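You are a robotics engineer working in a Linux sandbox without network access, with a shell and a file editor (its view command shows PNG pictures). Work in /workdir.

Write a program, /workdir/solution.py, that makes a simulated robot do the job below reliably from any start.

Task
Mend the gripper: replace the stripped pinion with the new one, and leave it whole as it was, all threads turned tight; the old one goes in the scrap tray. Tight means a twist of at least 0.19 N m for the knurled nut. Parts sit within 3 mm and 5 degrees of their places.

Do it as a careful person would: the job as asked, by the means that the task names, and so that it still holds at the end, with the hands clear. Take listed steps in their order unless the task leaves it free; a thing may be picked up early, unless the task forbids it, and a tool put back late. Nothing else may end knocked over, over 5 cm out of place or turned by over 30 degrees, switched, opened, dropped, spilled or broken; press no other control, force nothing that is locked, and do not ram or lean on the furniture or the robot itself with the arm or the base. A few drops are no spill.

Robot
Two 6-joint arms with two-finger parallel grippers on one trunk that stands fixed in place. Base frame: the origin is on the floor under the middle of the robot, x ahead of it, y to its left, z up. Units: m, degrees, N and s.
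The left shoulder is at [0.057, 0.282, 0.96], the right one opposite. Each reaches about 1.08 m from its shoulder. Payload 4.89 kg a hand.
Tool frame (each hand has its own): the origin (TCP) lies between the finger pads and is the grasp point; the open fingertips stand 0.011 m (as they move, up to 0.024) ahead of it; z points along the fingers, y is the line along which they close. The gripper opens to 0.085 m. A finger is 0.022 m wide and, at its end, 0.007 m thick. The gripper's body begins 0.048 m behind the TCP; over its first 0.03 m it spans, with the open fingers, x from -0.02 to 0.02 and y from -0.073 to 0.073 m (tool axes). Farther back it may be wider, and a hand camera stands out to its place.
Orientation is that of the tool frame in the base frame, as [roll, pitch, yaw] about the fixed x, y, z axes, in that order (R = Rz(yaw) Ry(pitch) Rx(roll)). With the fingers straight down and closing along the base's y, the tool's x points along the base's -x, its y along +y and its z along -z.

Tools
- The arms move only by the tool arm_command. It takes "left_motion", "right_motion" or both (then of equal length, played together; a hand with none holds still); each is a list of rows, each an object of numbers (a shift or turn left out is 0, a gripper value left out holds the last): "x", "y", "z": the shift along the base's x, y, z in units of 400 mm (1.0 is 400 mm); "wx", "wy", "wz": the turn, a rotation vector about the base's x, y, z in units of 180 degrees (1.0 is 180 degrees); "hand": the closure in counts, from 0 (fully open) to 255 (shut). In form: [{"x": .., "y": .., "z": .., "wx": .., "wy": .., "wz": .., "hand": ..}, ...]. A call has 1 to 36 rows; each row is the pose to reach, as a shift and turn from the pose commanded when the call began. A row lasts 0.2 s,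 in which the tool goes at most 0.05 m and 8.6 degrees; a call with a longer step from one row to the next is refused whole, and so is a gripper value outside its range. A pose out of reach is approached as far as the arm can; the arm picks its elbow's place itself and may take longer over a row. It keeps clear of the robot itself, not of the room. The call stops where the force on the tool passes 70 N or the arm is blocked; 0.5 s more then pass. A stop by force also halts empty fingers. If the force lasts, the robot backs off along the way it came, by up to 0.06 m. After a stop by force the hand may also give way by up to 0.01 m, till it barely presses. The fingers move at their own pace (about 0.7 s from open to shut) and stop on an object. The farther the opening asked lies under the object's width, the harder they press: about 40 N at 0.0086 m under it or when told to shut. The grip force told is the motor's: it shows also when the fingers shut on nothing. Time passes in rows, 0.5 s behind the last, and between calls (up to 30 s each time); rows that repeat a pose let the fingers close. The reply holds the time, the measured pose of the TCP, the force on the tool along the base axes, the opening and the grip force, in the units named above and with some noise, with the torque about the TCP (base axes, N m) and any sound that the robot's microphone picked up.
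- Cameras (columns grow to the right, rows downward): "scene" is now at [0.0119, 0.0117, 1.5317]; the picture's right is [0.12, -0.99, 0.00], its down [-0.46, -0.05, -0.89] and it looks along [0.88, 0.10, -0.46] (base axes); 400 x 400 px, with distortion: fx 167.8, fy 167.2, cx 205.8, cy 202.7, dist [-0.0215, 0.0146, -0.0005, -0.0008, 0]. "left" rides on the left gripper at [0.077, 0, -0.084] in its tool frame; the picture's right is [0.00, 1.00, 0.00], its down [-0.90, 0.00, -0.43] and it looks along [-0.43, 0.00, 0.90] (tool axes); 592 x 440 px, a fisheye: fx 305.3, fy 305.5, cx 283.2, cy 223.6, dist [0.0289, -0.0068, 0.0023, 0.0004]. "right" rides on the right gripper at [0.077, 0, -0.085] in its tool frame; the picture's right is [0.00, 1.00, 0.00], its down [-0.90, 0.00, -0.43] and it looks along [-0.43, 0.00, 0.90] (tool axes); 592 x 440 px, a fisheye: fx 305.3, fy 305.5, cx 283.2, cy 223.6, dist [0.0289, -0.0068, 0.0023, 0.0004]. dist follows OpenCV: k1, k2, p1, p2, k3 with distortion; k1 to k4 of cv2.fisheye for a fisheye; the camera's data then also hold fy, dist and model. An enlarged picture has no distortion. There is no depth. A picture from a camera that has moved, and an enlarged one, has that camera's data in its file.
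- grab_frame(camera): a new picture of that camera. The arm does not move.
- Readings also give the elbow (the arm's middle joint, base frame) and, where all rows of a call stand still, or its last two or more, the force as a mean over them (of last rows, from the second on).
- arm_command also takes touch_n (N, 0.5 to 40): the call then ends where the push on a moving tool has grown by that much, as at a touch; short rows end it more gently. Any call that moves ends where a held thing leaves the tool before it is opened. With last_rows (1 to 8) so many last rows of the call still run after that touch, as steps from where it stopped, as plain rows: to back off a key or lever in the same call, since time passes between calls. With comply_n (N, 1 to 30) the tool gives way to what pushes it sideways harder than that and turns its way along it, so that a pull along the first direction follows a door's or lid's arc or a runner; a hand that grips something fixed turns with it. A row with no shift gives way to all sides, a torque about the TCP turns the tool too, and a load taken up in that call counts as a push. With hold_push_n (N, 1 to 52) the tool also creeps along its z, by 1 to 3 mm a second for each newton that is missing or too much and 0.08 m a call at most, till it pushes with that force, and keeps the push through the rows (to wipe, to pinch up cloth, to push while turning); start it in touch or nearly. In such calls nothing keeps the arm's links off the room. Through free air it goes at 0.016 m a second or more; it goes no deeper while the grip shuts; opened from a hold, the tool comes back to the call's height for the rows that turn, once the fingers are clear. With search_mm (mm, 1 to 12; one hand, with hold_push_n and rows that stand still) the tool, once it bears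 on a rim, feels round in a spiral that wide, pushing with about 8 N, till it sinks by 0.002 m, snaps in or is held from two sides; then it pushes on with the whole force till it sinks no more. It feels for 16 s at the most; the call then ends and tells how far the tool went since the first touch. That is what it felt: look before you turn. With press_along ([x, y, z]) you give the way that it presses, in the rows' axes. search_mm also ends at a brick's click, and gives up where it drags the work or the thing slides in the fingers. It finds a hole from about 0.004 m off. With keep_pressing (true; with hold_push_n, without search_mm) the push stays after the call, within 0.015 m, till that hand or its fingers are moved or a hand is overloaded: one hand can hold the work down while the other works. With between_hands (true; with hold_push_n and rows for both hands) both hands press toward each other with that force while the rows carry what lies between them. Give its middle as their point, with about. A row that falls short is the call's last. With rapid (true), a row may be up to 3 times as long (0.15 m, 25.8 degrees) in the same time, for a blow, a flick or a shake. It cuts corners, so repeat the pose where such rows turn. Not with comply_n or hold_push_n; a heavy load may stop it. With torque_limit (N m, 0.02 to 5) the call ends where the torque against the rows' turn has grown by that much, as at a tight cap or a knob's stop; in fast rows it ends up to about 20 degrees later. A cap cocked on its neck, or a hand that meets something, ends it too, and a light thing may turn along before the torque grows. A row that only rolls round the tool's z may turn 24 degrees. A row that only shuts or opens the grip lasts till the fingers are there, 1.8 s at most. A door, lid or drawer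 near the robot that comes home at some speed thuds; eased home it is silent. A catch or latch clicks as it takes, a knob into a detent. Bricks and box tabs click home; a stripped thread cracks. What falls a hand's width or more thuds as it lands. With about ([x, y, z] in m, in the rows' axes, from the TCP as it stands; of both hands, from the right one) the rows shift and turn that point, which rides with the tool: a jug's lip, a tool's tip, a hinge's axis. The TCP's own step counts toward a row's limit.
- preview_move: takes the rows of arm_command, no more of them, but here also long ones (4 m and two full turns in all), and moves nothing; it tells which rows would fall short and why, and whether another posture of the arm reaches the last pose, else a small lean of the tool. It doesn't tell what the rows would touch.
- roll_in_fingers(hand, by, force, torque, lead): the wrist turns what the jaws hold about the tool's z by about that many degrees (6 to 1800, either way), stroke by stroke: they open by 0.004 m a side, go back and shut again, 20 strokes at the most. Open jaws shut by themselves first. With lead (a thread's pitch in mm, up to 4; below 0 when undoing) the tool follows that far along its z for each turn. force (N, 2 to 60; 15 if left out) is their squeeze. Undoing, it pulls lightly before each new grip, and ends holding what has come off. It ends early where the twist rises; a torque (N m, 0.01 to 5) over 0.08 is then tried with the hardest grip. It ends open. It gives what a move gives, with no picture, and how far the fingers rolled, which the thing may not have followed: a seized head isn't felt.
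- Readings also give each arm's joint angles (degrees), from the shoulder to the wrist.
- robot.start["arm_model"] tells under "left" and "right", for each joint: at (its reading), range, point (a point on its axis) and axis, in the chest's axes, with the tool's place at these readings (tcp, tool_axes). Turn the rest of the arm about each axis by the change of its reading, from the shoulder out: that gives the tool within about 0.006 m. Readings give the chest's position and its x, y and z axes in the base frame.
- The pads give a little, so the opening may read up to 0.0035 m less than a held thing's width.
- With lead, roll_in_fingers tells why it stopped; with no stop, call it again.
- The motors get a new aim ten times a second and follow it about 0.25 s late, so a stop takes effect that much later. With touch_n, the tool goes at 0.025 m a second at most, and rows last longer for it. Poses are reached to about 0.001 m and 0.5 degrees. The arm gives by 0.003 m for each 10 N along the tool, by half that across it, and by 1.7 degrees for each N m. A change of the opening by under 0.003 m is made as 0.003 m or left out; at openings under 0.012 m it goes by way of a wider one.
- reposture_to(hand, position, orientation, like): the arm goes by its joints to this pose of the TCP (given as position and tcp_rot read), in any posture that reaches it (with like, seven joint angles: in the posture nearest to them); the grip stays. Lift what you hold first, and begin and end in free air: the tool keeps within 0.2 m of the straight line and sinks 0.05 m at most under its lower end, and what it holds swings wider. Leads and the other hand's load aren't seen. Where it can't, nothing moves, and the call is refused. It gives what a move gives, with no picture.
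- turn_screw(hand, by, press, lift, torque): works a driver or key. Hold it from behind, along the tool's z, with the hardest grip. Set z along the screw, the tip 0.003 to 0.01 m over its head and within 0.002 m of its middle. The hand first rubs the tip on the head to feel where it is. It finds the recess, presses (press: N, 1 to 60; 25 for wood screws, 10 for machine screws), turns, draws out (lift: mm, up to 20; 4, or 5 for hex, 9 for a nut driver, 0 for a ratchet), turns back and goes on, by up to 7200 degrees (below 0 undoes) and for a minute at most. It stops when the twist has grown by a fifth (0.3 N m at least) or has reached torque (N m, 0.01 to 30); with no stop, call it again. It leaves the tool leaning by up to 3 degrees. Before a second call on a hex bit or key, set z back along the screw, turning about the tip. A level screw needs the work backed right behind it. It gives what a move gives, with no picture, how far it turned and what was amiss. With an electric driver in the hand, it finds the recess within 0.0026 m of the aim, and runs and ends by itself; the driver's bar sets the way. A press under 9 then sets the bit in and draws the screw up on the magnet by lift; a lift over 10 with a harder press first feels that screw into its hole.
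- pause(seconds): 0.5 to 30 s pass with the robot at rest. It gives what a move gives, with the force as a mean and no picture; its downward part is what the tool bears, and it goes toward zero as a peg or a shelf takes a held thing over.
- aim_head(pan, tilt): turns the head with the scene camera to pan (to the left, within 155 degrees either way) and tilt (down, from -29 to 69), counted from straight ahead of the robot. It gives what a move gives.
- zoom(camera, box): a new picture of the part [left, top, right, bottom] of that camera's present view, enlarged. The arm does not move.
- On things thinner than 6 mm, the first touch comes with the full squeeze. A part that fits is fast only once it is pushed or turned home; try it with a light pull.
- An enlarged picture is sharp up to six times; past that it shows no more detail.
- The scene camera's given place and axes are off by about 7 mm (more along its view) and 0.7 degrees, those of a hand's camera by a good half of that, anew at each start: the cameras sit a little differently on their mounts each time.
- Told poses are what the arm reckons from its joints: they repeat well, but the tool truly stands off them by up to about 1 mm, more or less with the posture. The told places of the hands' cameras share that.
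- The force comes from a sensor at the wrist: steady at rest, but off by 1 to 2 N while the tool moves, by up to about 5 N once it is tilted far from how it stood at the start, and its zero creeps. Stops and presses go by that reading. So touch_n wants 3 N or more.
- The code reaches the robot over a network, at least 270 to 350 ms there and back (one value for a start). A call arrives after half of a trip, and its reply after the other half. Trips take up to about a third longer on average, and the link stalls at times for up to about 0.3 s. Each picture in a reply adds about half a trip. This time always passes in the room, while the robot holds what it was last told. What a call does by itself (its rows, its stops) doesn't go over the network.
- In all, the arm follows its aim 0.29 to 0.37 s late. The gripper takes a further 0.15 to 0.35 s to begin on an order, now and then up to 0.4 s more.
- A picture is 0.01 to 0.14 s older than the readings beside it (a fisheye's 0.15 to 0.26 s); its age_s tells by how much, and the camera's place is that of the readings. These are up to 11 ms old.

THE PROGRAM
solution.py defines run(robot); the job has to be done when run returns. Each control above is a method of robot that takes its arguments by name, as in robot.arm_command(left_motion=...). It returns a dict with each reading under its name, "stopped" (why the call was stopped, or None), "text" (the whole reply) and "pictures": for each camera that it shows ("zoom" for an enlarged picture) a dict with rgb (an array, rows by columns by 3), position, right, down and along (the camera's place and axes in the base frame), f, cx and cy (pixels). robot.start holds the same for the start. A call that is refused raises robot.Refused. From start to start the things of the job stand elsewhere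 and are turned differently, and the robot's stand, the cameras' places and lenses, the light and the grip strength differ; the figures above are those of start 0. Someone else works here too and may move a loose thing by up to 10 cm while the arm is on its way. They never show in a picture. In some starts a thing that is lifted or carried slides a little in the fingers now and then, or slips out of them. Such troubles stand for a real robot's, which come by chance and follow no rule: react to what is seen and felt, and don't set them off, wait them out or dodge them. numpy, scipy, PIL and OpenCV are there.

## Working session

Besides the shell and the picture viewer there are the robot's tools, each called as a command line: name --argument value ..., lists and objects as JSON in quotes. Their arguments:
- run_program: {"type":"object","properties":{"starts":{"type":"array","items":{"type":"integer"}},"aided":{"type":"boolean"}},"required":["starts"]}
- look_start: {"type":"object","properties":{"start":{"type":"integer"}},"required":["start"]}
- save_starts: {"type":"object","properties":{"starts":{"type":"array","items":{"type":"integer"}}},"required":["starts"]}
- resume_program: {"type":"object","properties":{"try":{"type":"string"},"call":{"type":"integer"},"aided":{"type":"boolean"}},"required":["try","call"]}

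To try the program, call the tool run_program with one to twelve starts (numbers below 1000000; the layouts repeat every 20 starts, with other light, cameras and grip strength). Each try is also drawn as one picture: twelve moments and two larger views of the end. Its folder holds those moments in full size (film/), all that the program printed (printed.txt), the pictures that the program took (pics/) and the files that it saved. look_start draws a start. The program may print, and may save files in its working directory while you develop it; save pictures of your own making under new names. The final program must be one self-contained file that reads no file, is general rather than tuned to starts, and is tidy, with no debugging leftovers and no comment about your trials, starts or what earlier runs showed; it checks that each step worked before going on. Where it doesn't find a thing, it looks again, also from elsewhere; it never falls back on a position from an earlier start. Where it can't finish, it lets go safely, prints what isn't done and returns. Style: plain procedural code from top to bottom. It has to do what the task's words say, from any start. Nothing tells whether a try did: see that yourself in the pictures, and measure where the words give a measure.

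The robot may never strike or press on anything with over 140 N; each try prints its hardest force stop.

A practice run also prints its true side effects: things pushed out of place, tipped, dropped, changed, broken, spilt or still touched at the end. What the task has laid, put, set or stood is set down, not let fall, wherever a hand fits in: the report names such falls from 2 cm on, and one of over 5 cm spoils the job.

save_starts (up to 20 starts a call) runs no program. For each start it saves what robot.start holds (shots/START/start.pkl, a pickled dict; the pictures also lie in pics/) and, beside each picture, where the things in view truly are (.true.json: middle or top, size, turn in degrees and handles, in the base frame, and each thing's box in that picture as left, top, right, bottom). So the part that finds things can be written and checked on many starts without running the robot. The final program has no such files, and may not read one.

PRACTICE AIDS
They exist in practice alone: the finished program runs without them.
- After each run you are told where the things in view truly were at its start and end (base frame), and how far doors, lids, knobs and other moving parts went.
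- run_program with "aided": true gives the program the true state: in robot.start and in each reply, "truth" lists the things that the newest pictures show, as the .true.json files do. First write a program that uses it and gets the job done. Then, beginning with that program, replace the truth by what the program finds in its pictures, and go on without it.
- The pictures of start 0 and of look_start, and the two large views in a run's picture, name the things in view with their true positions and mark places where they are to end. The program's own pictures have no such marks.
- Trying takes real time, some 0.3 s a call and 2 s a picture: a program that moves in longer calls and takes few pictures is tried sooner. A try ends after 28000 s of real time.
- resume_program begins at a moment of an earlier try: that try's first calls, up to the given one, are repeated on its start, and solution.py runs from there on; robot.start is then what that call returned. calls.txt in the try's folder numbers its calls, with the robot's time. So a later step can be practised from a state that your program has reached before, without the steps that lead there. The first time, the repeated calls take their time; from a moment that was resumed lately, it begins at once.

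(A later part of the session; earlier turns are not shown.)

run_program --starts '[1,7,14]' --aided true

```text
start 1: the program ran to its end; ended at 532 s after 261 calls; force stops 0; side effects: none; picture: runs/012_start1/film.png
truly, at the start (base frame, m): rack jaw middle [0.784, 0.06, 0.817], turned -90.0 degrees; rack jaw middle [0.77, 0.04, 0.817], turned 90.0 degrees; new pinion middle [0.766, -0.104, 0.754], turned -86.0 degrees; shaft bracket middle [0.777, 0.05, 0.823], turned -90.0 degrees; knurled nut middle [0.736, 0.05, 0.83], turned -90.0 degrees; knurled nut middle [0.818, 0.05, 0.83], turned -90.0 degrees; stripped pinion middle [0.777, 0.049, 0.795], turned 0.0 degrees; grip scrap top [0.777, 0.24, 0.744], turned -90.0 degrees; motor driver middle [0.722, 0.425, 0.758], turned -90.0 degrees; range sensor middle [0.792, 0.38, 0.763], turned -90.0 degrees; scrap tray middle [0.777, 0.24, 0.749], turned -90.0 degrees; control board middle [0.737, 0.495, 0.758], turned -90.0 degrees; planet gear middle [0.727, -0.267, 0.755], turned -90.0 degrees; beacon middle [0.807, 0.47, 0.762], turned -90.0 degrees; rover wheel middle [0.882, 0.377, 0.756], turned -90.0 degrees; module board middle [0.807, 0.47, 0.744], turned -90.0 degrees
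truly, at the end (base frame, m): rack jaw middle [0.784, 0.061, 0.817], turned -90.0 degrees; rack jaw middle [0.77, 0.04, 0.817], turned 90.0 degrees; new pinion middle [0.777, 0.05, 0.795], turned -180.0 degrees; shaft bracket middle [0.777, 0.05, 0.823], turned -90.0 degrees; knurled nut middle [0.679, 0.006, 0.747], turned 154.0 degrees; knurled nut middle [0.679, 0.063, 0.747], turned 146.0 degrees; stripped pinion middle [0.766, 0.231, 0.754], turned 75.0 degrees; grip scrap top [0.777, 0.24, 0.744], turned -90.0 degrees; hand knob middle [0.72, -0.465, 0.758], turned 0.0 degrees; motor driver middle [0.722, 0.425, 0.758], turned -90.0 degrees
Trying again: the model can't be made out.
Trying again: there is no room to grip the bracket.
Trying again: there is no room to grip the bracket.
Trying again: there is no room to grip the bracket.
Trying again: there is no room to grip the bracket.
Trying again: there is no room to grip the bracket.
Trying again: there is no room to grip the bracket.
The job isn't done: the bracket couldn't be brought to its place.

start 7: the program ran to its end; ended at 52 s after 21 calls; force stops 0; side effects: none; picture: runs/012_start7/film.png
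truly, at the start (base frame, m): rack jaw middle [0.834, -0.04, 0.817], turned -90.0 degrees; rack jaw middle [0.82, -0.06, 0.817], turned 90.0 degrees; new pinion middle [0.821, -0.228, 0.754], turned -106.0 degrees; shaft bracket middle [0.827, -0.05, 0.823], turned -90.0 degrees; knurled nut middle [0.786, -0.05, 0.83], turned -90.0 degrees; knurled nut middle [0.868, -0.05, 0.83], turned -90.0 degrees; stripped pinion middle [0.827, -0.051, 0.795], turned 0.0 degrees; grip scrap top [0.827, 0.14, 0.744], turned -90.0 degrees; planet gear middle [0.777, -0.367, 0.755], turned -90.0 degrees; planet gear middle [0.857, -0.367, 0.755], turned -90.0 degrees; spares tray middle [0.821, -0.228, 0.749], turned -106.0 degrees; ring gear board middle [0.857, -0.465, 0.744], turned -90.0 degrees; planet gear middle [0.937, -0.367, 0.755], turned -90.0 degrees; hand knob middle [0.77, -0.565, 0.758], turned 0.0 degrees; ring gear middle [0.885, -0.512, 0.755], turned -90.0 degrees; gripper body middle [0.827, -0.05, 0.785], turned -90.0 degrees
truly, at the end (base frame, m): rack jaw middle [0.834, -0.04, 0.817], turned -90.0 degrees; rack jaw middle [0.82, -0.06, 0.817], turned 90.0 degrees; new pinion middle [0.821, -0.228, 0.754], turned -106.0 degrees; shaft bracket middle [0.827, -0.05, 0.823], turned -90.0 degrees; knurled nut middle [0.786, -0.05, 0.83], turned -90.0 degrees; knurled nut middle [0.868, -0.05, 0.83], turned -90.0 degrees; stripped pinion middle [0.827, -0.051, 0.795], turned 0.0 degrees; grip scrap top [0.827, 0.14, 0.744], turned -90.0 degrees
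The job isn't done: the model gripper can't be found.

start 14: the program ran to its end; ended at 1126 s after 542 calls; force stops 0; side effects: none; picture: runs/012_start14/film.png
truly, at the start (base frame, m): rack jaw middle [0.884, 0.06, 0.817], turned -90.0 degrees; rack jaw middle [0.87, 0.04, 0.817], turned 90.0 degrees; new pinion middle [0.875, -0.126, 0.754], turned -97.0 degrees; shaft bracket middle [0.877, 0.05, 0.823], turned -90.0 degrees; grip scrap top [0.877, 0.24, 0.744], turned -90.0 degrees; planet gear middle [0.827, -0.267, 0.755], turned -90.0 degrees; motor driver middle [0.822, 0.425, 0.758], turned -90.0 degrees; spares tray middle [0.875, -0.126, 0.749], turned -97.0 degrees; scrap tray middle [0.877, 0.24, 0.749], turned -90.0 degrees; planet gear middle [0.907, -0.267, 0.755], turned -90.0 degrees; range sensor middle [0.892, 0.38, 0.763], turned -90.0 degrees; control board middle [0.837, 0.495, 0.758], turned -90.0 degrees
truly, at the end (base frame, m): rack jaw middle [0.884, 0.06, 0.817], turned -90.0 degrees; rack jaw middle [0.87, 0.039, 0.817], turned 90.0 degrees; new pinion middle [0.877, 0.05, 0.795], turned -154.0 degrees; shaft bracket middle [0.878, 0.05, 0.823], turned -91.0 degrees; knurled nut middle [0.836, 0.05, 0.83], turned 70.0 degrees; stripped pinion middle [0.867, 0.231, 0.754], turned 77.0 degrees; grip scrap top [0.877, 0.24, 0.744], turned -90.0 degrees
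Trying again: stopped in row 3 (left hand): the held thing left the tool; the commanded pose is now the measured one.
The gripper is mended and the stripped pinion is in the scrap tray.
```

```bash
cd /workdir/runs; cut -c1-200 012_start7/log.txt | grep -v '   T ' | head -30; echo; grep -v '   T ' 012_start1/log.txt | grep -n -E '!|bring' | cut -c1-150 | head -20; tail -1 012_start*/log.txt
```

```text
   2.5 . step_aside 8 [450.1, 479.3, 1079.7] e [0.1, -0.7, -0.3] R(-0.1,0.1) j6 -29 F [0.4, -0.5, 0.1] Tz 0.01 w 85.3 g 0.3  
   5.4 . step_aside 9 [450.1, -479.6, 1079.6] e [0.1, 0.4, -0.4] R(0.0,0.1) j6 28 F [-0.4, 0.6, -0.4] Tz 0.0 w 85.3 g 0.0  
   6.8 LOOK v001_head_guesses
   6.8 < scan_for_model(v001_head_guesses,arr(88, 3),(-15,0,15),28) = (0.403,[801.67,-243.14,740.0],R(-15.0,0.0))
   6.8 > survey([801.67,-243.14,740.0])
  13.4  . travel 11 [751.8, -243.3, 970.2] e [0.1, -0.2, 0.2] R(0.0,0.0) j6 -4 F [-0.3, 0.2, 0.0] Tz 0.01 w 85.3 g 0.1  
  13.4  LOOK v002_survey
  13.4  < scan_for_model(v002_survey,arr(4, 3),arr(21,),27) = (0.154,[790.39,-269.25,740.0],R(-15.0,0.0))
  13.4 < survey = False
  18.0 . step_aside 11 [449.7, -480.6, 1079.8] e [-0.3, -0.6, -0.2] R(0.0,0.1) j6 29 F [0.0, 0.1, 0.1] Tz 0.01 w 85.3 g 0.0  
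  19.4 LOOK v003_head_guesses
  19.4 < scan_for_model(v003_head_guesses,arr(88, 3),(-15,0,15),28) = (0.487,[802.74,-243.02,740.0],R(-15.0,0.0))
  19.4 > survey([802.74,-243.02,740.0])
  26.3  . travel 12 [752.4, -242.7, 970.0] e [-0.3, 0.3, 0.0] R(0.0,0.0) j6 -4 F [-0.5, -0.1, 0.3] Tz 0.01 w 85.3 g 0.0  
  26.3  LOOK v004_survey
  26.3  < scan_for_model(v004_survey,arr(4, 3),arr(21,),27) = (0.153,[799.62,-273.17,740.0],R(-24.0,0.0))
  26.3 < survey = False
  30.9 . step_aside 11 [449.9, -479.5, 1080.3] e [-0.1, 0.5, 0.3] R(0.0,0.1) j6 28 F [-0.2, 0.4, 0.0] Tz 0.01 w 85.3 g 0.0  
  32.5 LOOK v005_head_guesses
  32.5 < scan_for_model(v005_head_guesses,arr(88, 3),(-15,0,15),28) = (0.198,[775.31,534.21,740.0],R(0.0,0.0))
  37.9 LOOK v006_head_guesses
  37.9 < scan_for_model(v006_head_guesses,arr(88, 3),(-15,0,15),28) = (0.483,[862.01,-247.41,740.0],R(0.0,0.0))
  37.9 > survey([862.01,-247.41,740.0])
  44.5  . travel 13 [812.4, -247.8, 969.4] e [0.4, -0.4, -0.6] R(0.0,0.0) j6 -3 F [-0.2, -0.3, 0.2] Tz 0.01 w 85.3 g 0.0  
  44.5  LOOK v007_survey
  44.5  < scan_for_model(v007_survey,arr(4, 3),arr(21,),27) = (0.176,[827.55,-218.64,740.0],R(-18.0,0.0))
  44.5 < survey = False
  49.5 . step_aside 13 [450.3, -480.4, 1079.3] e [0.3, -0.4, -0.7] R(0.0,0.1) j6 29 F [-0.1, 0.2, -0.3] Tz 0.0 w 85.3 g 0.1  
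  49.5 > recover()
  50.8  . recover 1 [450.5, -480.4, 1079.4] e [0.5, -0.4, -0.6] R(0.0,0.0) j6 29 F [-0.21, 0.16, -0.37] Tz -0.01 w 85.3 g 0.1  

47:  71.5 > bring(near nut,park)
98: 183.3 > bring(far nut,park)
149: 295.9 > bring(bracket,park)
173: 323.7 > bring(collar,park)
196: 351.2 > bring(old pinion,scrap)
219: 381.0 > bring(new pinion,fit_part)
273: 422.8 > bring(collar,fit_part)
328: 466.2 > bring(bracket,fit_part)
385: 516.3   ! view_model the model can't be made out
386: 516.3  ! fit_part the model can't be made out
392: 520.8     ! grasp_pose there is no room to grip the bracket
393: 520.8    ! inspect there is no room to grip the bracket
394: 520.8   ! find there is no room to grip the bracket
395: 520.8  ! pick_up there is no room to grip the bracket
401: 522.0     ! grasp_pose there is no room to grip the bracket
402: 522.0    ! inspect there is no room to grip the bracket
403: 522.0   ! find there is no room to grip the bracket
404: 522.0  ! pick_up there is no room to grip the bracket
410: 523.2     ! grasp_pose there is no room to grip the bracket
411: 523.2    ! inspect there is no room to grip the brackettail: option used in invalid context -- 1
```

```bash
cd /workdir/runs; grep -v '   T ' 012_start1/log.txt | awk '$1>480 && $1<520' | cut -c1-190 | head -50
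```

```text
 483.4    . travel 13 [776.3, 50.7, 874.9] e [-0.8, 0.7, -0.3] R(-0.1,0.3) j6 18 F [-0.6, -0.2, -1.3] Tz -0.01 w 32.0 g 33.8  
 483.4    LOOK v036_view_model
 483.4    < locate(v036_view_model,arr(221, 3, 3),(([776.97,49.98,740.2],R(-2.2,0.0)),([776.97,49.98,740.2],R(-1.2,0.0)),([776.97,49.98,740.2],R(-0.2,0.0)),([776.97,49.98,740.2],R(0.8,0.0)),
 483.4   > check_grasp()
 483.4    LOOK v037_check_grasp
 483.4    < locate(v037_check_grasp,arr(250, 3, 3),(([776.25,50.66,872.4],R(-0.1,0.3))),4){'tilt': '2'} = ([776.71,50.68,872.4],R(-0.5,0.3),0.758)
 483.4   < check_grasp = True
 483.4   > onto_peg(bracket,R(-0.1,0.1))
 486.0    . onto_peg 2 [776.3, 50.4, 844.1] e [-0.5, 0.1, -0.1] R(-0.2,0.2) j6 17 F [-0.7, -0.1, -0.5] Tz 0.01 w 32.0 g 33.3  
 487.8    . onto_peg 4 [776.5, 50.3, 836.8] e [-0.3, 0.0, -0.4] R(-0.2,0.2) j6 17 F [-0.8, -0.6, -0.2] Tz 0.0 w 32.0 g 33.5  
 489.1    . onto_peg 1 [776.4, 50.4, 835.4] e [-0.5, 0.1, -0.8] R(-0.2,0.2) j6 17 F [-0.9, -0.4, -0.4] Tz -0.01 w 32.0 g 33.1  
 491.1     . probe 5 [776.7, 50.5, 830.1] e [-0.2, 0.2, -0.6] R(-0.2,0.2) j6 17 F [-0.69, -0.47, -0.29] Tz 0.0 w 32.0 g 33.2  
 491.1    < probe([777.1,50.3,828.2],R(-0.1,0.1)) = -0.6
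 491.1   < onto_peg = [777.1,50.3,817.4]
 492.6   . fit_part 3 [776.6, 50.4, 821.3] e [-0.3, 0.1, -0.4] R(-0.2,0.2) j6 17 F [-0.7, -0.8, -0.5] Tz -0.01 w 32.0 g 33.2  
 494.5    . probe 4 [776.5, 50.4, 819.6] e [-0.4, 0.1, 1.4] R(-0.2,0.3) j6 17 F [-0.77, -0.37, 2.12] Tz -0.02 w 32.0 g 33.7  
 494.5   < probe([777.1,50.3,815.7],R(-0.1,0.1)) = 1.4
 496.0   . fit_part 1 [776.4, 50.4, 817.9] e [-0.5, 0.1, -0.3] R(-0.2,0.3) j6 17 F [-0.69, -0.56, 0.91] Tz -0.01 w 42.4 g 0.0  
 496.0   > view_model((0,0,77),0)
 497.4    . rise 2 [776.4, 50.6, 875.1] e [-0.5, 0.3, -0.1] R(-0.2,0.2) j6 17 F [-0.3, -0.3, -0.7] Tz 0.0 w 42.4 g 0.0  
 498.8    . travel 2 [776.3, 50.6, 875.0] e [-0.6, 0.3, -0.2] R(-0.2,0.3) j6 17 F [-0.2, -0.6, -0.7] Tz -0.01 w 42.4 g 0.0  
 498.8    LOOK v038_view_model
 498.8    < locate(v038_view_model,arr(221, 3, 3),(([776.89,50.31,740.2],R(-2.1,0.1)),([776.89,50.31,740.2],R(-1.1,0.1)),([776.89,50.31,740.2],R(-0.1,0.1)),([776.89,50.31,740.2],R(0.9,0.1)),
 501.3    . travel 4 [726.1, 50.7, 969.8] e [-0.8, 0.4, -0.4] R(-0.2,0.2) j6 19 F [-0.6, -0.7, -0.4] Tz -0.04 w 42.4 g 0.1  
 501.3    LOOK v039_view_model
 501.3    < scan_for_model(v039_view_model,arr(49, 3),arr(13,),22) = (0.321,[777.75,49.91,740.2],R(-0.1,0.0))
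 506.4    . travel 4 [777.7, 50.2, 874.7] e [-0.0, 0.3, -0.5] R(-0.2,0.3) j6 17 F [-0.1, -0.3, -0.2] Tz -0.01 w 42.4 g 0.1  
 506.4    LOOK v040_view_model
 506.4    < locate(v040_view_model,arr(221, 3, 3),(([777.75,49.91,740.2],R(-2.1,0.0)),([777.75,49.91,740.2],R(-1.1,0.0)),([777.75,49.91,740.2],R(-0.1,0.0)),([777.75,49.91,740.2],R(0.9,0.0)),
 508.8    . travel 4 [727.4, 50.1, 970.1] e [-0.4, 0.2, -0.1] R(-0.2,0.2) j6 19 F [-0.6, -0.6, -0.4] Tz -0.03 w 42.4 g 0.1  
 508.8    LOOK v041_view_model
 508.8    < scan_for_model(v041_view_model,arr(49, 3),arr(13,),22) = (0.325,[777.32,49.51,740.2],R(-0.1,0.0))
 513.8    . travel 4 [776.4, 49.7, 874.8] e [-0.9, 0.2, -0.4] R(-0.2,0.3) j6 18 F [-0.8, -0.4, 0.2] Tz -0.01 w 42.4 g 0.0  
 513.8    LOOK v042_view_model
 513.8    < locate(v042_view_model,arr(221, 3, 3),(([777.32,49.51,740.2],R(-2.1,0.0)),([777.32,49.51,740.2],R(-1.1,0.0)),([777.32,49.51,740.2],R(-0.1,0.0)),([777.32,49.51,740.2],R(0.9,0.0)),
 516.3    . travel 4 [726.8, 50.2, 970.1] e [-0.6, 0.7, -0.1] R(-0.2,0.2) j6 19 F [0.2, -0.3, -1.1] Tz -0.01 w 42.4 g 0.1  
 516.3    LOOK v043_view_model
 516.3    < scan_for_model(v043_view_model,arr(49, 3),arr(13,),22) = (0.323,[776.89,50.31,740.2],R(-0.1,0.0))
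 516.3   ! view_model the model can't be made out
 516.3  ! fit_part the model can't be made out
 516.3  > recover()
```

```bash
cd /workdir/runs; cat > ../dev/show.sh <<'EOF'
#!/bin/bash
# show.sh dir from to [T]
awk -v a=$2 -v b=$3 '$1>=a && $1<=b' /workdir/runs/$1/log.txt | { if [ -z "$4" ]; then grep -v '   T '; else cat; fi; } | sed -E -e 's/< (locate|scan_for_model|calibrate|free_spots|patches|grasp_pose)\(.*\)(\{.*\})? = /< \1 = /' -e 's/, /,/g' -e 's/stopped in row/stop/' -e 's/ +/ /g' | cut -c1-${W:-150}
EOF
chmod +x ../dev/show.sh; for d in 012*; do tail -n1 $d/log.txt; done; ../dev/show.sh 012_start14 0 2000 | grep -v '^ *[0-9.]* \. ' | grep -v -E 'LOOK|> (view_model|check_grasp|set_down|feel|pick_up|tighten)' | head -150
```

```text
 532.0 END mount [3.15,1.18,-1.88,-0.13,-0.19,-0.21,-1.52] table 740.2000359448464 real 730 cpu 28
1125.4 END mount [2.63,0.26,-1.43,-0.22,0.16,-0.64,-0.53] table 741.2001797239035 real 1742 cpu 18
  52.2 END mount [0.0,0.0,0.0,0.0,0.0,0.0,0.0] table 740.0 real 74 cpu 15
 6.5 < scan_for_model = (0.374,[746.63,-257.54,740.0],R(0.0,0.0))
 6.5 > survey([746.63,-257.54,740.0])
 12.8 < scan_for_model = (0.174,[797.72,-226.02,740.0],R(-3.0,0.0))
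 12.8 < survey = False
 18.6 < scan_for_model = (0.365,[898.93,57.84,740.0],R(0.0,0.0))
 18.6 > survey([898.93,57.84,740.0])
 26.2 < scan_for_model = (0.474,[875.85,50.22,740.0],R(0.0,0.0))
 42.9 < calibrate = 0.82
 54.0 < feel_nut_top = 98.2
 57.8 < calibrate = 0.842
 57.8 < survey = True
 57.8 > bring(near nut,park)
 57.8 > unscrew(near nut)
 61.1 < locate = ([877.12,49.88,741.2],R(-0.5,0.0),0.843)
 155.8 > park(near nut)
 157.7 < free_spots = arr(5589,3)
 168.0 > bring(far nut,park)
 168.0 > unscrew(far nut)
 171.9 < locate = ([876.7,50.31,741.2],R(-0.4,0.0),0.799)
 266.8 > park(far nut)
 268.6 < free_spots = arr(4673,3)
 278.6 > bring(bracket,park)
 282.1 < locate = ([877.02,49.96,741.2],R(-0.4,0.0),0.915)
 291.8 > park(bracket)
 293.4 < free_spots = []
 293.4 < free_spots = arr(376,3)
 305.6 > bring(collar,park)
 309.6 < locate = ([877.06,49.93,741.2],R(-0.4,0.0),0.811)
 319.1 > park(collar)
 322.7 < free_spots = arr(3193,3)
 332.8 > bring(old pinion,scrap)
 338.2 < locate = ([877.28,49.88,741.2],R(-0.4,0.0),0.858)
 349.1 > scrap(old pinion)
 352.7 < free_spots = arr(379,3)
 363.0 > bring(new pinion,fit_part)
 363.0 > find(new pinion)
 367.1 < patches = ([871.94,-128.09,741.2],[869.28,49.94,741.2],[999.49,76.96,741.2],[874.91,-0.1,741.2],..17)
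 367.1 > inspect(new pinion,[871.94,-128.09,741.2],R(-0.4,0.0))
 367.1 < grasp_pose = ([871.94,-128.09,756.86],R(-34.0,14.0))
 372.4 < floor_under(v021_inspect,[871.94,-128.09,741.2]) = 4
 372.4 < locate = ([874.85,-125.64,745.2],R(5.3,0.0),0.836)
 372.4 < inspect = ([874.85,-125.64,745.2],R(5.3,0.0))
 372.4 < find = ([874.85,-125.64,745.2],R(5.3,0.0))
 372.4 < grasp_pose = ([874.85,-125.64,760.86],R(-33.8,14.0))
 380.5 > fit_part(new pinion)
 384.2 < locate = ([877.27,50.11,741.2],R(-0.5,0.0),0.782)
 384.2 < locate = ([877.76,49.49,860.25],R(-50.5,0.7),0.774)
 384.2 < check_grasp = True
 384.2 > onto_peg(new pinion,R(-51.9,0.0))
 391.7 < probe([877.55,50.55,820.7],R(-51.9,0.0)) = -0.25
 391.7 < onto_peg = [877.55,50.55,785.88]
 391.7 > mesh_with_racks([877.55,50.55,785.88],R(-51.9,0.0))
 397.1 < probe([877.55,50.55,792.7],R(-51.9,0.0)) = -0.35
 397.1 < mesh_with_racks = R(-51.9,0.0)
 400.3 < probe([877.55,50.55,784.4],R(-51.9,0.0)) = 1.65
 405.8 < locate = ([876.91,50.1,741.2],R(-0.5,0.0),0.741)
 405.8 < locate = ([877.21,50.24,785.9],R(-53.0,0.0),0.865)
 405.8 > bring(collar,fit_part)
 405.8 > find(collar)
 405.8 > inspect(collar,[783.45,110.54,741.19],R(-0.8,0.0))
 405.8 < grasp_pose = ([783.45,110.54,743.69],R(-0.5,0.0))
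 412.1 < floor_under(v026_inspect,[783.45,110.54,741.19]) = 0
 412.1 < locate = ([784.38,110.73,741.2],R(-0.8,0.0),1)
 412.1 < inspect = ([784.38,110.73,741.2],R(-0.8,0.0))
 412.1 < find = ([784.38,110.73,741.2],R(-0.8,0.0))
 412.1 < grasp_pose = ([784.38,110.73,743.7],R(-0.5,0.0))
 419.9 > fit_part(collar)
 423.5 < locate = ([876.99,49.84,741.2],R(-0.4,0.0),0.797)
 423.5 < locate = ([875.87,49.61,873.3],R(-90.4,0.6),0.92)
 423.5 < check_grasp = True
 423.5 > onto_peg(collar,R(-90.4,0.0))
 431.0 < probe([877.18,49.45,820.7],R(-90.4,0.0)) = -0.6
 431.0 < onto_peg = [877.18,49.45,807.25]
 434.6 < probe([877.18,49.45,805.5],R(-90.4,0.0)) = 0.6
 439.1 < locate = ([877.08,50.11,741.2],R(-0.5,0.0),0.854)
 439.1 < locate = ([876.88,50.39,807.0],R(-90.4,0.0),0.945)
 439.1 > bring(bracket,fit_part)
 439.1 > find(bracket)
 439.1 > inspect(bracket,[786.09,206.59,741.19],R(-90.3,0.0))
 439.1 < grasp_pose = ([786.09,206.59,743.69],R(-90.3,0.0))
 445.9 < floor_under(v031_inspect,[786.09,206.59,741.19]) = 0
 445.9 < locate = ([785.83,205.44,741.2],R(-90.4,0.0),0.798)
 445.9 < inspect = ([785.83,205.44,741.2],R(-90.4,0.0))
 445.9 < find = ([785.83,205.44,741.2],R(-90.4,0.0))
 445.9 < grasp_pose = ([785.83,205.44,743.7],R(-90.4,0.0))
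 454.6 > fit_part(bracket)
 458.5 < locate = ([877.28,49.99,741.2],R(-0.4,0.0),0.987)
 458.5 < locate = ([876.2,50.63,873.2],R(-1.0,0.4),0.702)
 458.5 < check_grasp = True
 458.5 > onto_peg(bracket,R(-0.4,0.0))
 466.0 < probe([877.34,49.72,829.2],R(-0.4,0.0)) = -0.6
 466.0 < onto_peg = [877.34,49.72,818.25]
 469.4 < probe([877.34,49.72,816.7],R(-0.4,0.0)) = 1.9
 473.6 < locate = ([877.05,49.76,741.2],R(-0.4,0.0),0.543)
 473.6 < locate = ([877.79,49.75,818.2],R(-1.0,0.0),0.837)
 473.6 > bring(far nut,screw_on)
 473.6 > find(far nut)
 473.6 > inspect(far nut,[782.76,58.97,741.2],R(-0.0,0.0))
 473.6 < grasp_pose = ([782.76,58.97,747.85],R(-26.5,6.0))
 478.3 < floor_under(v036_inspect,[782.76,58.97,741.2]) = 0
 478.3 < locate = ([783.74,59.13,741.2],R(-0.0,0.0),0.873)
 478.3 < inspect = ([783.74,59.13,741.2],R(-0.0,0.0))
 478.3 < find = ([783.74,59.13,741.2],R(-0.0,0.0))
 478.3 < grasp_pose = ([783.74,59.13,747.85],R(-26.5,6.0))
 486.5 > screw_on(far nut)
 488.5 < locate = ([876.79,50.32,741.2],R(-0.5,0.0),0.79)
 488.5 < locate = ([918.6,49.62,868.92],R(-23.4,1.6),0.873)
 488.5 < check_grasp = True
 488.5 > onto_peg(far nut,R(-23.5,0.0))
 496.0 < probe([917.83,50.01,829.2],R(-23.5,0.0)) = 1.08
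 496.0 < onto_peg = [917.83,50.01,824.1]
 629.5 < tighten = 0.06
 679.3 < tighten = 0.03
 695.4 ! tighten stop 3 (left hand): the held thing left the tool; the commanded pose is now the measured one
 695.4 ! screw_on stop 3 (left hand): the held thing left the tool; the commanded pose is now the measured one
 695.4 > recover()
 698.3 > unscrew(far nut)
 702.1 < locate = ([877.42,50.29,741.2],R(-0.4,0.0),0.822)
 799.1 > screw_on(far nut)
 800.5 < locate = ([877.55,50.41,741.2],R(-0.3,0.0),0.859)
 800.5 < locate = ([919.18,49.54,868.41],R(-23.2,2.1),0.915)
 800.5 < check_grasp = True
 800.5 > onto_peg(far nut,R(-23.3,0.0))
 808.0 < probe([918.58,50.28,829.2],R(-23.3,0.0)) = 0.85
 808.0 < onto_peg = [918.58,50.28,824.38]
 942.9 < tighten = 0.05
 972.3 < tighten = 0.28
 980.4 < feel_nut_top = 97.2
 980.4 > bring(near nut,screw_on)
 980.4 > find(near nut)
 980.4 > inspect(near nut,[778.74,4.69,741.2],R(-0.7,0.0))
 980.4 < grasp_pose = ([778.74,4.69,746.7],R(-0.3,0.0))
 985.4 < floor_under(v042_inspect,[778.74,4.69,741.2]) = 0
 985.4 < locate = ([778.69,4.71,741.2],R(-0.7,0.0),0.841)
 985.4 < inspect = ([778.69,4.71,741.2],R(-0.7,0.0))
 985.4 < find = ([778.69,4.71,741.2],R(-0.7,0.0))
 985.4 < grasp_pose = ([778.69,4.71,746.7],R(-0.3,0.0))
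 993.2 > screw_on(near nut)
 995.2 < locate = ([877.54,49.82,741.2],R(-0.4,0.0),0.917)
 995.2 < locate = ([836.32,51.22,870.4],R(-25.4,1.7),0.831)
 995.2 < check_grasp = True
 995.2 > onto_peg(near nut,R(-25.4,0.0))
1002.6 < probe([836.63,49.94,829.2],R(-25.4,0.0)) = 0.801
1002.6 < onto_peg = [836.63,49.94,824.15]
1111.1 < tighten = 0.36
1119.6 < feel_nut_top = 97.3
1125.4 END mount [2.63,0.26,-1.43,-0.22,0.16,-0.64,-0.53] table 741.2001797239035 real 1742 cpu 18
```

View /workdir/runs/012_start14/film.png

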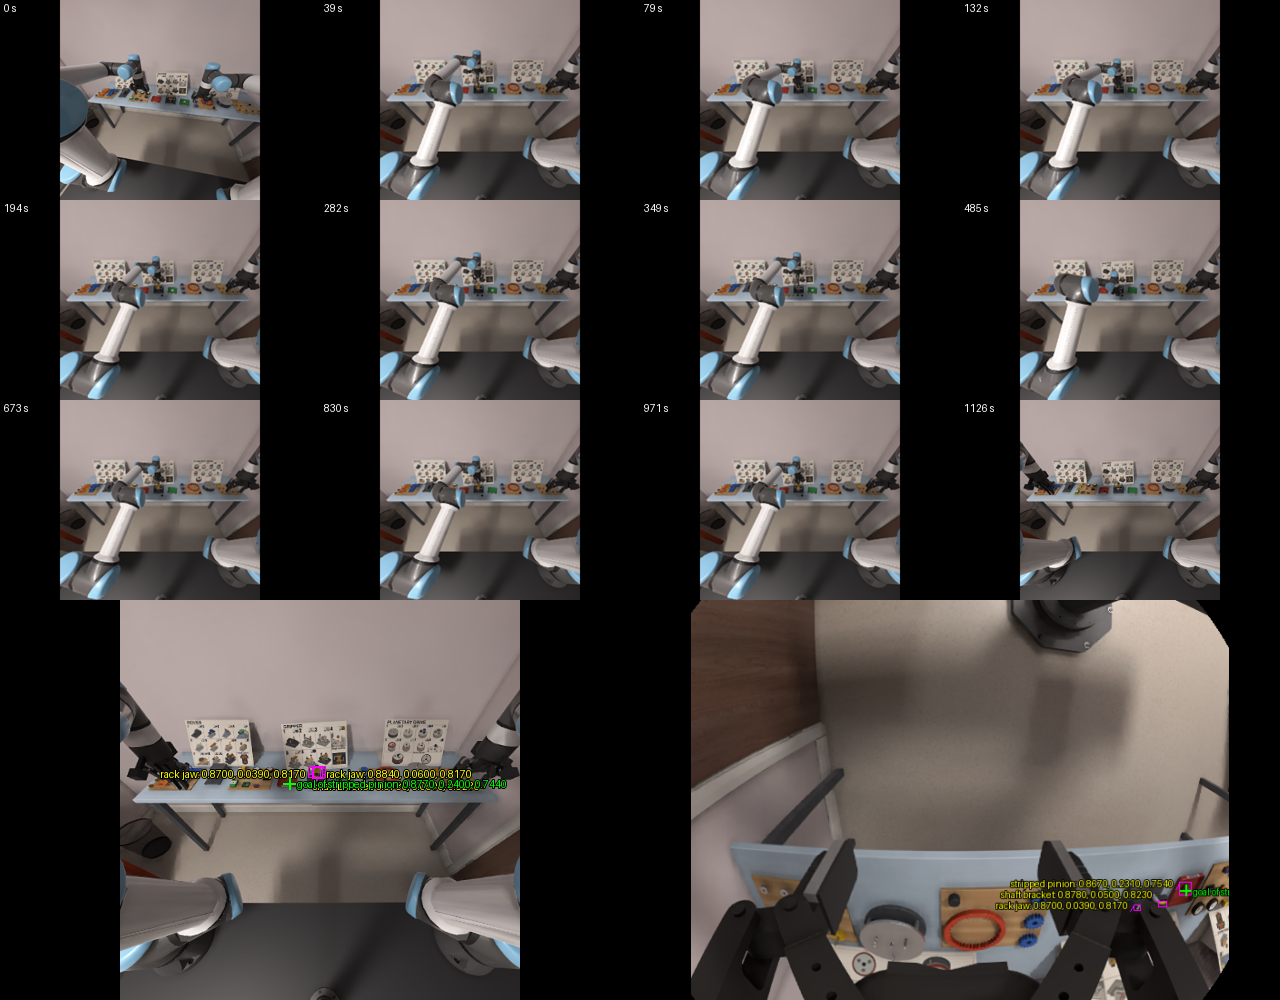

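```bash
cd /workdir/runs; ../dev/show.sh 012_start14 495 696 | sed -E -e 's/R\([^)]*\)//' -e 's/ e \[[^]]*\]//' | awk 'NR<50 || NR%3==0' | cut -c1-120 | head -100; ../dev/show.sh 012_start14 700 703 T | grep ' T '
```

```text
 496.0 . probe 5 [917.6,50.2,836.9]  j6 -9 F [0.59,0.05,2.68] Tz 0.0 w 24.8 g 26.5 
 496.0 < probe([917.83,50.01,829.2],) = 1.08
 496.0 < onto_peg = [917.83,50.01,824.1]
 497.6 . screw_on 1 [917.7,50.1,835.6]  j6 -9 F [0.15,-0.2,1.02] Tz 0.02 w 31.6 g 0.0 
 499.0 . screw_on 2 [917.6,50.1,836.8]  j6 -9 F [-0.6,-0.3,-0.2] Tz 0.02 w 31.6 g 0.1 
 501.6 . screw_on 8 [917.8,50.3,836.7]  j6 168 F [0.4,0.2,-0.2] Tz 0.02 w 31.6 g 0.1 
 502.9 . screw_on 1 [918.3,50.1,836.5]  j6 168 F [-0.1,0.3,-0.5] Tz 0.01 w 31.6 g 0.0 
 504.2 . screw_on 1 [918.1,49.9,836.5]  j6 168 F [-0.15,0.03,-0.22] Tz 0.0 w 24.5 g 12.0 
 505.4 . screw_on 1 [918.1,49.9,836.5]  j6 168 F [-0.3,0.8,1.7] Tz 0.0 w 24.5 g 12.3 
 509.4 . screw_on 15 [918.4,49.8,834.4]  j6 -168 F [0.7,0.6,-0.1] Tz 0.02 w 24.5 g 11.7 
 511.4 . screw_on 1 [918.3,49.7,834.4]  j6 -168 F [-0.28,0.42,-0.5] Tz -0.01 w 31.6 g 0.0 
 515.5 . screw_on 15 [918.1,49.7,834.3]  j6 168 F [0.0,0.2,-0.8] Tz 0.01 w 31.6 g 0.1 
 516.7 . screw_on 1 [918.4,49.7,837.0]  j6 168 F [-0.2,0.1,-0.2] Tz 0.0 w 31.6 g 0.0 
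 518.5 . screw_on 1 [918.4,49.7,836.8]  j6 168 F [-0.1,0.34,-0.27] Tz -0.01 w 24.8 g 12.1 
 519.7 . screw_on 1 [918.4,49.8,836.8]  j6 168 F [0.1,0.3,1.8] Tz -0.02 w 24.5 g 11.5 
 523.7 . screw_on 15 [918.5,50.0,834.7]  j6 -168 F [-0.6,0.0,-0.9] Tz 0.05 w 24.5 g 11.6 
 525.3 . screw_on 1 [918.5,50.0,834.8]  j6 -168 F [-0.76,-0.3,-0.79] Tz 0.02 w 31.6 g 0.2 
 529.3 . screw_on 15 [918.1,49.9,834.4]  j6 168 F [-0.1,-0.4,-0.5] Tz 0.01 w 31.6 g 0.0 
 530.5 . screw_on 1 [918.1,49.7,835.4]  j6 168 F [0.0,-0.4,-0.6] Tz 0.0 w 31.6 g 0.0 
 532.2 . screw_on 1 [918.3,50.0,835.4]  j6 168 F [0.25,0.12,-0.58] Tz -0.01 w 24.8 g 11.8 
 536.2 . screw_on 15 [918.5,49.8,834.4]  j6 -168 F [0.0,-0.2,-0.6] Tz 0.03 w 24.5 g 10.5 
 537.8 . screw_on 1 [918.5,49.8,834.5]  j6 -168 F [-0.38,-0.2,-0.6] Tz 0.01 w 32.0 g 0.0 
 541.9 . screw_on 15 [918.3,49.6,834.6]  j6 168 F [-0.3,-0.2,-1.0] Tz 0.01 w 32.0 g 0.1 
 543.1 . screw_on 1 [918.3,49.6,835.5]  j6 168 F [-0.1,0.2,-1.2] Tz 0.0 w 32.0 g 0.1 
 544.7 . screw_on 1 [918.3,49.7,835.5]  j6 168 F [-0.4,0.29,-1.16] Tz 0.0 w 24.8 g 11.8 
 548.7 . screw_on 15 [918.5,49.9,834.4]  j6 -168 F [0.1,0.9,-0.5] Tz 0.03 w 24.5 g 11.3 
 550.3 . screw_on 1 [918.5,49.9,834.5]  j6 -168 F [0.31,0.21,-0.71] Tz 0.01 w 32.0 g 0.0 
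 554.3 . screw_on 15 [918.6,49.8,834.8]  j6 168 F [-0.7,0.0,-1.1] Tz 0.01 w 32.0 g 0.0 
 555.5 . screw_on 1 [918.3,49.7,835.4]  j6 168 F [-0.6,-0.2,-1.0] Tz 0.01 w 32.0 g 0.0 
 557.3 . screw_on 1 [918.3,49.8,835.4]  j6 168 F [-0.41,0.14,-1.01] Tz 0.0 w 24.5 g 11.1 
 561.3 . screw_on 15 [918.0,49.9,834.1]  j6 -168 F [-0.7,0.5,-1.0] Tz 0.04 w 24.5 g 11.5 
 562.7 . screw_on 1 [918.0,49.9,834.1]  j6 -168 F [-0.59,0.03,-0.9] Tz 0.02 w 31.6 g 0.0 
 566.7 . screw_on 15 [918.0,49.9,833.7]  j6 168 F [-0.2,0.5,-0.8] Tz 0.0 w 31.6 g 0.0 
 567.9 . screw_on 1 [918.0,49.7,834.7]  j6 168 F [-0.4,0.6,-1.0] Tz 0.0 w 31.6 g 0.1 
 569.6 . screw_on 1 [918.1,49.9,835.6]  j6 168 F [-0.23,0.88,-0.59] Tz 0.0 w 24.5 g 11.6 
 574.4 . screw_on 15 [918.4,50.0,834.4]  j6 -168 F [-0.4,0.4,-0.8] Tz 0.03 w 24.5 g 11.2 
 576.0 . screw_on 1 [918.4,50.0,834.5]  j6 -168 F [0.07,0.37,-0.76] Tz 0.0 w 31.6 g 0.1 
 580.0 . screw_on 15 [918.1,49.9,834.8]  j6 168 F [0.1,-0.3,-1.0] Tz 0.02 w 31.6 g 0.1 
 581.2 . screw_on 1 [917.9,49.8,835.3]  j6 168 F [0.4,0.1,-0.7] Tz 0.02 w 31.6 g 0.0 
 583.0 . screw_on 1 [918.1,50.0,834.9]  j6 168 F [-0.05,0.66,-0.86] Tz 0.02 w 24.8 g 11.9 
 587.6 . screw_on 15 [917.8,48.5,838.5]  j6 -51 F [-0.1,0.2,-0.7] Tz 0.01 w 21.1 g 0.1 stop 10 (left hand): the held thi
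 587.6 > tighten([918.22,49.75,834.7])
 589.2 . tighten 1 [917.7,48.5,838.6]  j6 -51 F [-0.39,0.04,-1.4] Tz 0.03 w 32.3 g 0.1 
 591.6 . tighten 7 [917.7,48.4,838.2]  j6 100 F [-0.8,0.5,-0.6] Tz 0.01 w 32.3 g 0.1 
 593.2 . tighten 3 [918.3,50.0,834.8]  j6 100 F [0.19,0.46,-1.21] Tz 0.0 w 32.3 g 0.0 
 595.2 . tighten 2 [917.8,49.6,838.8]  j6 100 F [-2.59,0.59,3.93] Tz 0.03 w 0.0 g 32.7 
 597.0 . tighten 4 [917.8,49.4,838.7]  j6 94 F [-3.72,1.01,5.54] Tz 0.05 w 0.0 g 33.1 
 598.8 . tighten 4 [918.0,49.2,838.6]  j6 88 F [-3.62,0.61,5.99] Tz 0.06 w 0.0 g 33.0 
 600.6 . tighten 4 [918.0,49.3,838.5]  j6 82 F [-3.99,-1.33,5.78] Tz 0.02 w 0.0 g 32.9 
 604.2 . tighten 4 [918.5,48.6,838.4]  j6 70 F [1.18,-2.17,6.52] Tz 0.04 w 0.0 g 32.5 
 609.6 . tighten 4 [919.1,48.2,838.7]  j6 52 F [0.74,-2.06,5.66] Tz 0.01 w 0.0 g 32.2 
 614.9 . tighten 4 [918.8,47.6,839.0]  j6 34 F [-0.07,-4.0,6.88] Tz 0.0 w 0.0 g 33.0 
 620.3 . tighten 4 [917.7,47.2,839.1]  j6 16 F [-0.87,-4.28,6.82] Tz 0.04 w 0.0 g 32.5 
 625.7 . tighten 4 [917.5,47.2,839.2]  j6 -2 F [-2.43,-5.18,7.21] Tz 0.07 w 0.0 g 32.6 
 629.5 < tighten = 0.06
 634.5 . screw_on 1 [918.1,49.7,835.0]  j6 168 F [0.7,-0.2,-0.6] Tz 0.01 w 32.0 g 0.0 
 637.6 > tighten([918.22,49.75,834.7])
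 642.2 . tighten 3 [918.3,50.0,835.2]  j6 100 F [-0.41,-0.35,-1.13] Tz 0.03 w 32.0 g 0.2 
 647.8 . tighten 4 [917.4,49.3,838.5]  j6 88 F [-4.06,-1.48,6.38] Tz 0.05 w 0.0 g 36.3 
 653.2 . tighten 4 [918.5,49.1,838.5]  j6 70 F [0.79,-2.01,6.74] Tz 0.06 w 0.0 g 35.7 
 658.6 . tighten 4 [918.5,48.3,838.9]  j6 52 F [1.64,-2.96,6.24] Tz 0.05 w 0.0 g 35.8 
 664.2 . tighten 4 [917.9,48.1,839.0]  j6 34 F [0.95,-4.14,6.13] Tz 0.05 w 0.0 g 35.9 
 669.5 . tighten 4 [917.5,47.5,839.3]  j6 16 F [0.0,-4.15,7.42] Tz 0.07 w 0.0 g 36.6 
 674.9 . tighten 4 [917.1,47.2,839.3]  j6 -2 F [-2.89,-3.72,7.66] Tz 0.03 w 0.0 g 36.1 
 679.3 < tighten = 0.03
 684.3 . screw_on 1 [917.5,49.8,835.4]  j6 168 F [-0.6,-0.5,-0.8] Tz 0.04 w 32.0 g 0.1 
 687.0 > tighten([918.22,49.75,834.7])
 691.8 . tighten 3 [918.3,49.9,834.2]  j6 100 F [-0.6,-0.24,-0.97] Tz 0.04 w 32.3 g 0.0 
 695.4 ! tighten stop 3 (left hand): the held thing left the tool; the commanded pose is now the measured one
 702.1 T rack jaw [884,61,817] yaw -90.0 tilt 1
 702.1 T rack jaw [870,39,817] yaw 90.0 tilt 1
 702.1 T new pinion [877,50,795] yaw -154.0 tilt 0
 702.1 T brass collar [877,50,811] yaw -97.0 tilt 0
 702.1 T shaft bracket [878,50,823] yaw -91.0 tilt 0
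 702.1 T knurled nut [779,5,747] yaw 139.0 tilt 0
 702.1 T knurled nut [918,50,830] yaw 133.0 tilt 0
 702.1 T gripper body [877,50,785] yaw -90.0 tilt 0
```

```bash
cd /workdir/runs; ../dev/show.sh 012_start14 1002 1120 | sed -E -e 's/R\([^)]*\)//' -e 's/ e \[[^]]*\]//' | tail -42 | cut -c1-130; ../dev/show.sh 012_start14 995 996 T | grep ' T '
```

```text
1037.2 . screw_on 1 [836.9,49.9,832.6]  j6 168 F [-0.3,0.6,-0.9] Tz 0.03 w 32.0 g 0.1 
1039.0 . screw_on 1 [836.5,50.2,833.8]  j6 168 F [-0.66,0.22,0.58] Tz 0.04 w 24.8 g 11.7 
1043.0 . screw_on 15 [836.6,50.4,832.8]  j6 -168 F [0.0,1.2,0.8] Tz 0.06 w 24.5 g 12.1 
1044.3 . screw_on 1 [836.6,50.4,832.8]  j6 -168 F [-0.37,0.95,-0.16] Tz 0.03 w 32.0 g 0.1 
1048.5 . screw_on 15 [836.4,50.2,831.8]  j6 168 F [-0.3,0.6,-0.8] Tz 0.04 w 32.0 g 0.1 
1049.7 . screw_on 1 [836.7,50.3,832.9]  j6 168 F [-0.2,1.4,-0.5] Tz 0.02 w 32.0 g 0.1 
1051.5 . screw_on 1 [836.7,50.4,832.9]  j6 168 F [-0.1,1.0,-0.97] Tz 0.02 w 24.8 g 12.2 
1055.7 . screw_on 15 [836.8,50.2,832.1]  j6 -168 F [0.0,0.2,-0.6] Tz 0.05 w 24.8 g 12.2 
1057.3 . screw_on 1 [836.8,50.2,832.1]  j6 -168 F [0.14,0.26,-0.79] Tz 0.03 w 32.3 g 0.2 
1061.3 . screw_on 15 [836.8,50.1,831.9]  j6 168 F [-0.8,0.6,-0.5] Tz 0.05 w 32.3 g 0.1 
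1062.5 . screw_on 1 [836.8,50.1,833.3]  j6 168 F [0.0,0.5,-0.8] Tz 0.05 w 32.3 g 0.1 
1064.1 . screw_on 1 [836.9,50.3,833.3]  j6 168 F [0.34,0.54,-0.86] Tz 0.03 w 24.8 g 13.4 
1068.1 . screw_on 15 [836.7,50.2,832.0]  j6 -168 F [0.0,0.2,-0.7] Tz 0.05 w 24.8 g 12.7 
1069.5 . screw_on 1 [836.7,50.2,832.1]  j6 -168 F [-0.08,0.6,-0.64] Tz 0.03 w 32.3 g 0.0 
1073.5 . screw_on 15 [836.7,50.0,832.0]  j6 168 F [-0.9,0.4,-0.3] Tz 0.04 w 32.3 g 0.0 
1074.6 . screw_on 1 [836.6,49.9,833.3]  j6 168 F [0.0,1.0,-0.6] Tz 0.03 w 32.3 g 0.1 
1076.2 . screw_on 1 [836.7,50.1,833.3]  j6 168 F [-0.08,0.97,-0.52] Tz 0.04 w 24.8 g 8.2 
1080.2 . screw_on 15 [836.7,50.2,832.5]  j6 -168 F [-0.4,0.7,-0.8] Tz 0.06 w 24.8 g 8.0 
1081.8 . screw_on 1 [836.7,50.2,832.5]  j6 -168 F [-0.38,0.7,-0.61] Tz 0.04 w 32.0 g 0.1 
1085.8 . screw_on 15 [836.7,50.0,832.4]  j6 168 F [-0.3,0.7,-0.8] Tz 0.02 w 32.0 g 0.1 
1087.0 . screw_on 1 [836.8,50.2,833.0]  j6 168 F [-0.2,0.3,-0.7] Tz 0.02 w 32.0 g 0.1 
1089.5 . screw_on 1 [836.8,50.2,833.1]  j6 168 F [-0.35,0.42,-0.64] Tz 0.03 w 24.5 g 9.4 
1092.0 . screw_on 15 [836.4,50.3,832.7]  j6 14 F [0.2,0.1,-0.2] Tz -0.11 w 24.1 g 9.7 stop 9 (left hand): the torque grew 
1092.0 > tighten([836.48,50.04,832.7])
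1093.6 . tighten 1 [836.4,50.3,832.7]  j6 16 F [-0.15,0.56,-0.81] Tz 0.01 w 32.0 g 0.1 
1095.3 . tighten 4 [836.3,50.2,832.5]  j6 100 F [0.0,0.3,-0.7] Tz 0.03 w 32.0 g 0.0 
1096.9 . tighten 3 [836.3,50.2,832.5]  j6 100 F [-0.19,0.34,-0.51] Tz 0.03 w 32.0 g 0.0 
1098.7 . tighten 2 [836.6,50.2,832.6]  j6 100 F [0.37,0.24,-0.35] Tz 0.0 w 24.5 g 44.2 
1100.5 . tighten 4 [836.5,50.2,832.6]  j6 94 F [0.28,0.45,-0.75] Tz 0.16 w 24.5 g 44.5 
1102.3 . tighten 4 [836.5,50.2,832.6]  j6 88 F [-0.51,0.2,-0.48] Tz 0.26 w 24.5 g 45.1 
1104.1 . tighten 4 [836.5,50.2,832.6]  j6 82 F [-0.81,0.11,-0.13] Tz 0.28 w 24.5 g 44.6 
1105.9 . tighten 4 [836.4,50.2,832.6]  j6 76 F [-0.36,0.0,-0.18] Tz 0.39 w 24.5 g 45.1 
1107.7 . tighten 4 [836.4,50.3,832.6]  j6 70 F [-0.13,0.59,-0.29] Tz 0.47 w 24.5 g 44.4 
1109.5 . tighten 4 [836.5,50.3,832.6]  j6 64 F [0.19,0.83,-0.88] Tz 0.51 w 24.8 g 45.1 
1111.1 . tighten 1 [836.5,50.3,832.6]  j6 64 F [0.3,0.88,-1.02] Tz 0.04 w 32.3 g 0.2 
1111.1 < tighten = 0.36
1112.2 . screw_on 1 [836.1,50.3,847.8]  j6 64 F [-0.3,-0.5,-1.4] Tz 0.01 w 32.3 g 0.1 
1112.2 > feel_nut_top(near nut)
1115.0 . feel_nut_top 9 [836.1,50.3,852.7]  j6 -7 F [-0.3,0.3,-1.0] Tz 0.04 w 14.3 g 0.1 
1118.4 . feel_nut_top 19 [836.0,50.0,838.5]  j6 -7 F [0.0,0.0,0.4] Tz 0.03 w 14.3 g 0.1 stop 13 (left hand): the force 
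1119.6 . feel_nut_top 1 [836.0,50.2,844.0]  j6 -7 F [0.0,1.2,-1.4] Tz 0.03 w 14.3 g 0.1 
1119.6 < feel_nut_top = 97.3
 995.2 T rack jaw [885,61,817] yaw -90.0 tilt 1
 995.2 T rack jaw [870,39,817] yaw 90.0 tilt 1
 995.2 T new pinion [877,50,795] yaw -154.0 tilt 0
 995.2 T shaft bracket [878,50,823] yaw -91.0 tilt 0
 995.2 T knurled nut [836,51,876] yaw 113.0 tilt 1
 995.2 T gripper body [878,50,785] yaw -90.0 tilt 0
 995.2 T rack jaw [885,61,817] yaw -90.0 tilt 1
 995.2 T rack jaw [870,39,817] yaw 90.0 tilt 1
 995.2 T new pinion [877,50,795] yaw -154.0 tilt 0
 995.2 T shaft bracket [878,50,823] yaw -91.0 tilt 0
 995.2 T knurled nut [836,51,876] yaw 113.0 tilt 1
 995.2 T gripper body [878,50,785] yaw -90.0 tilt 0
```

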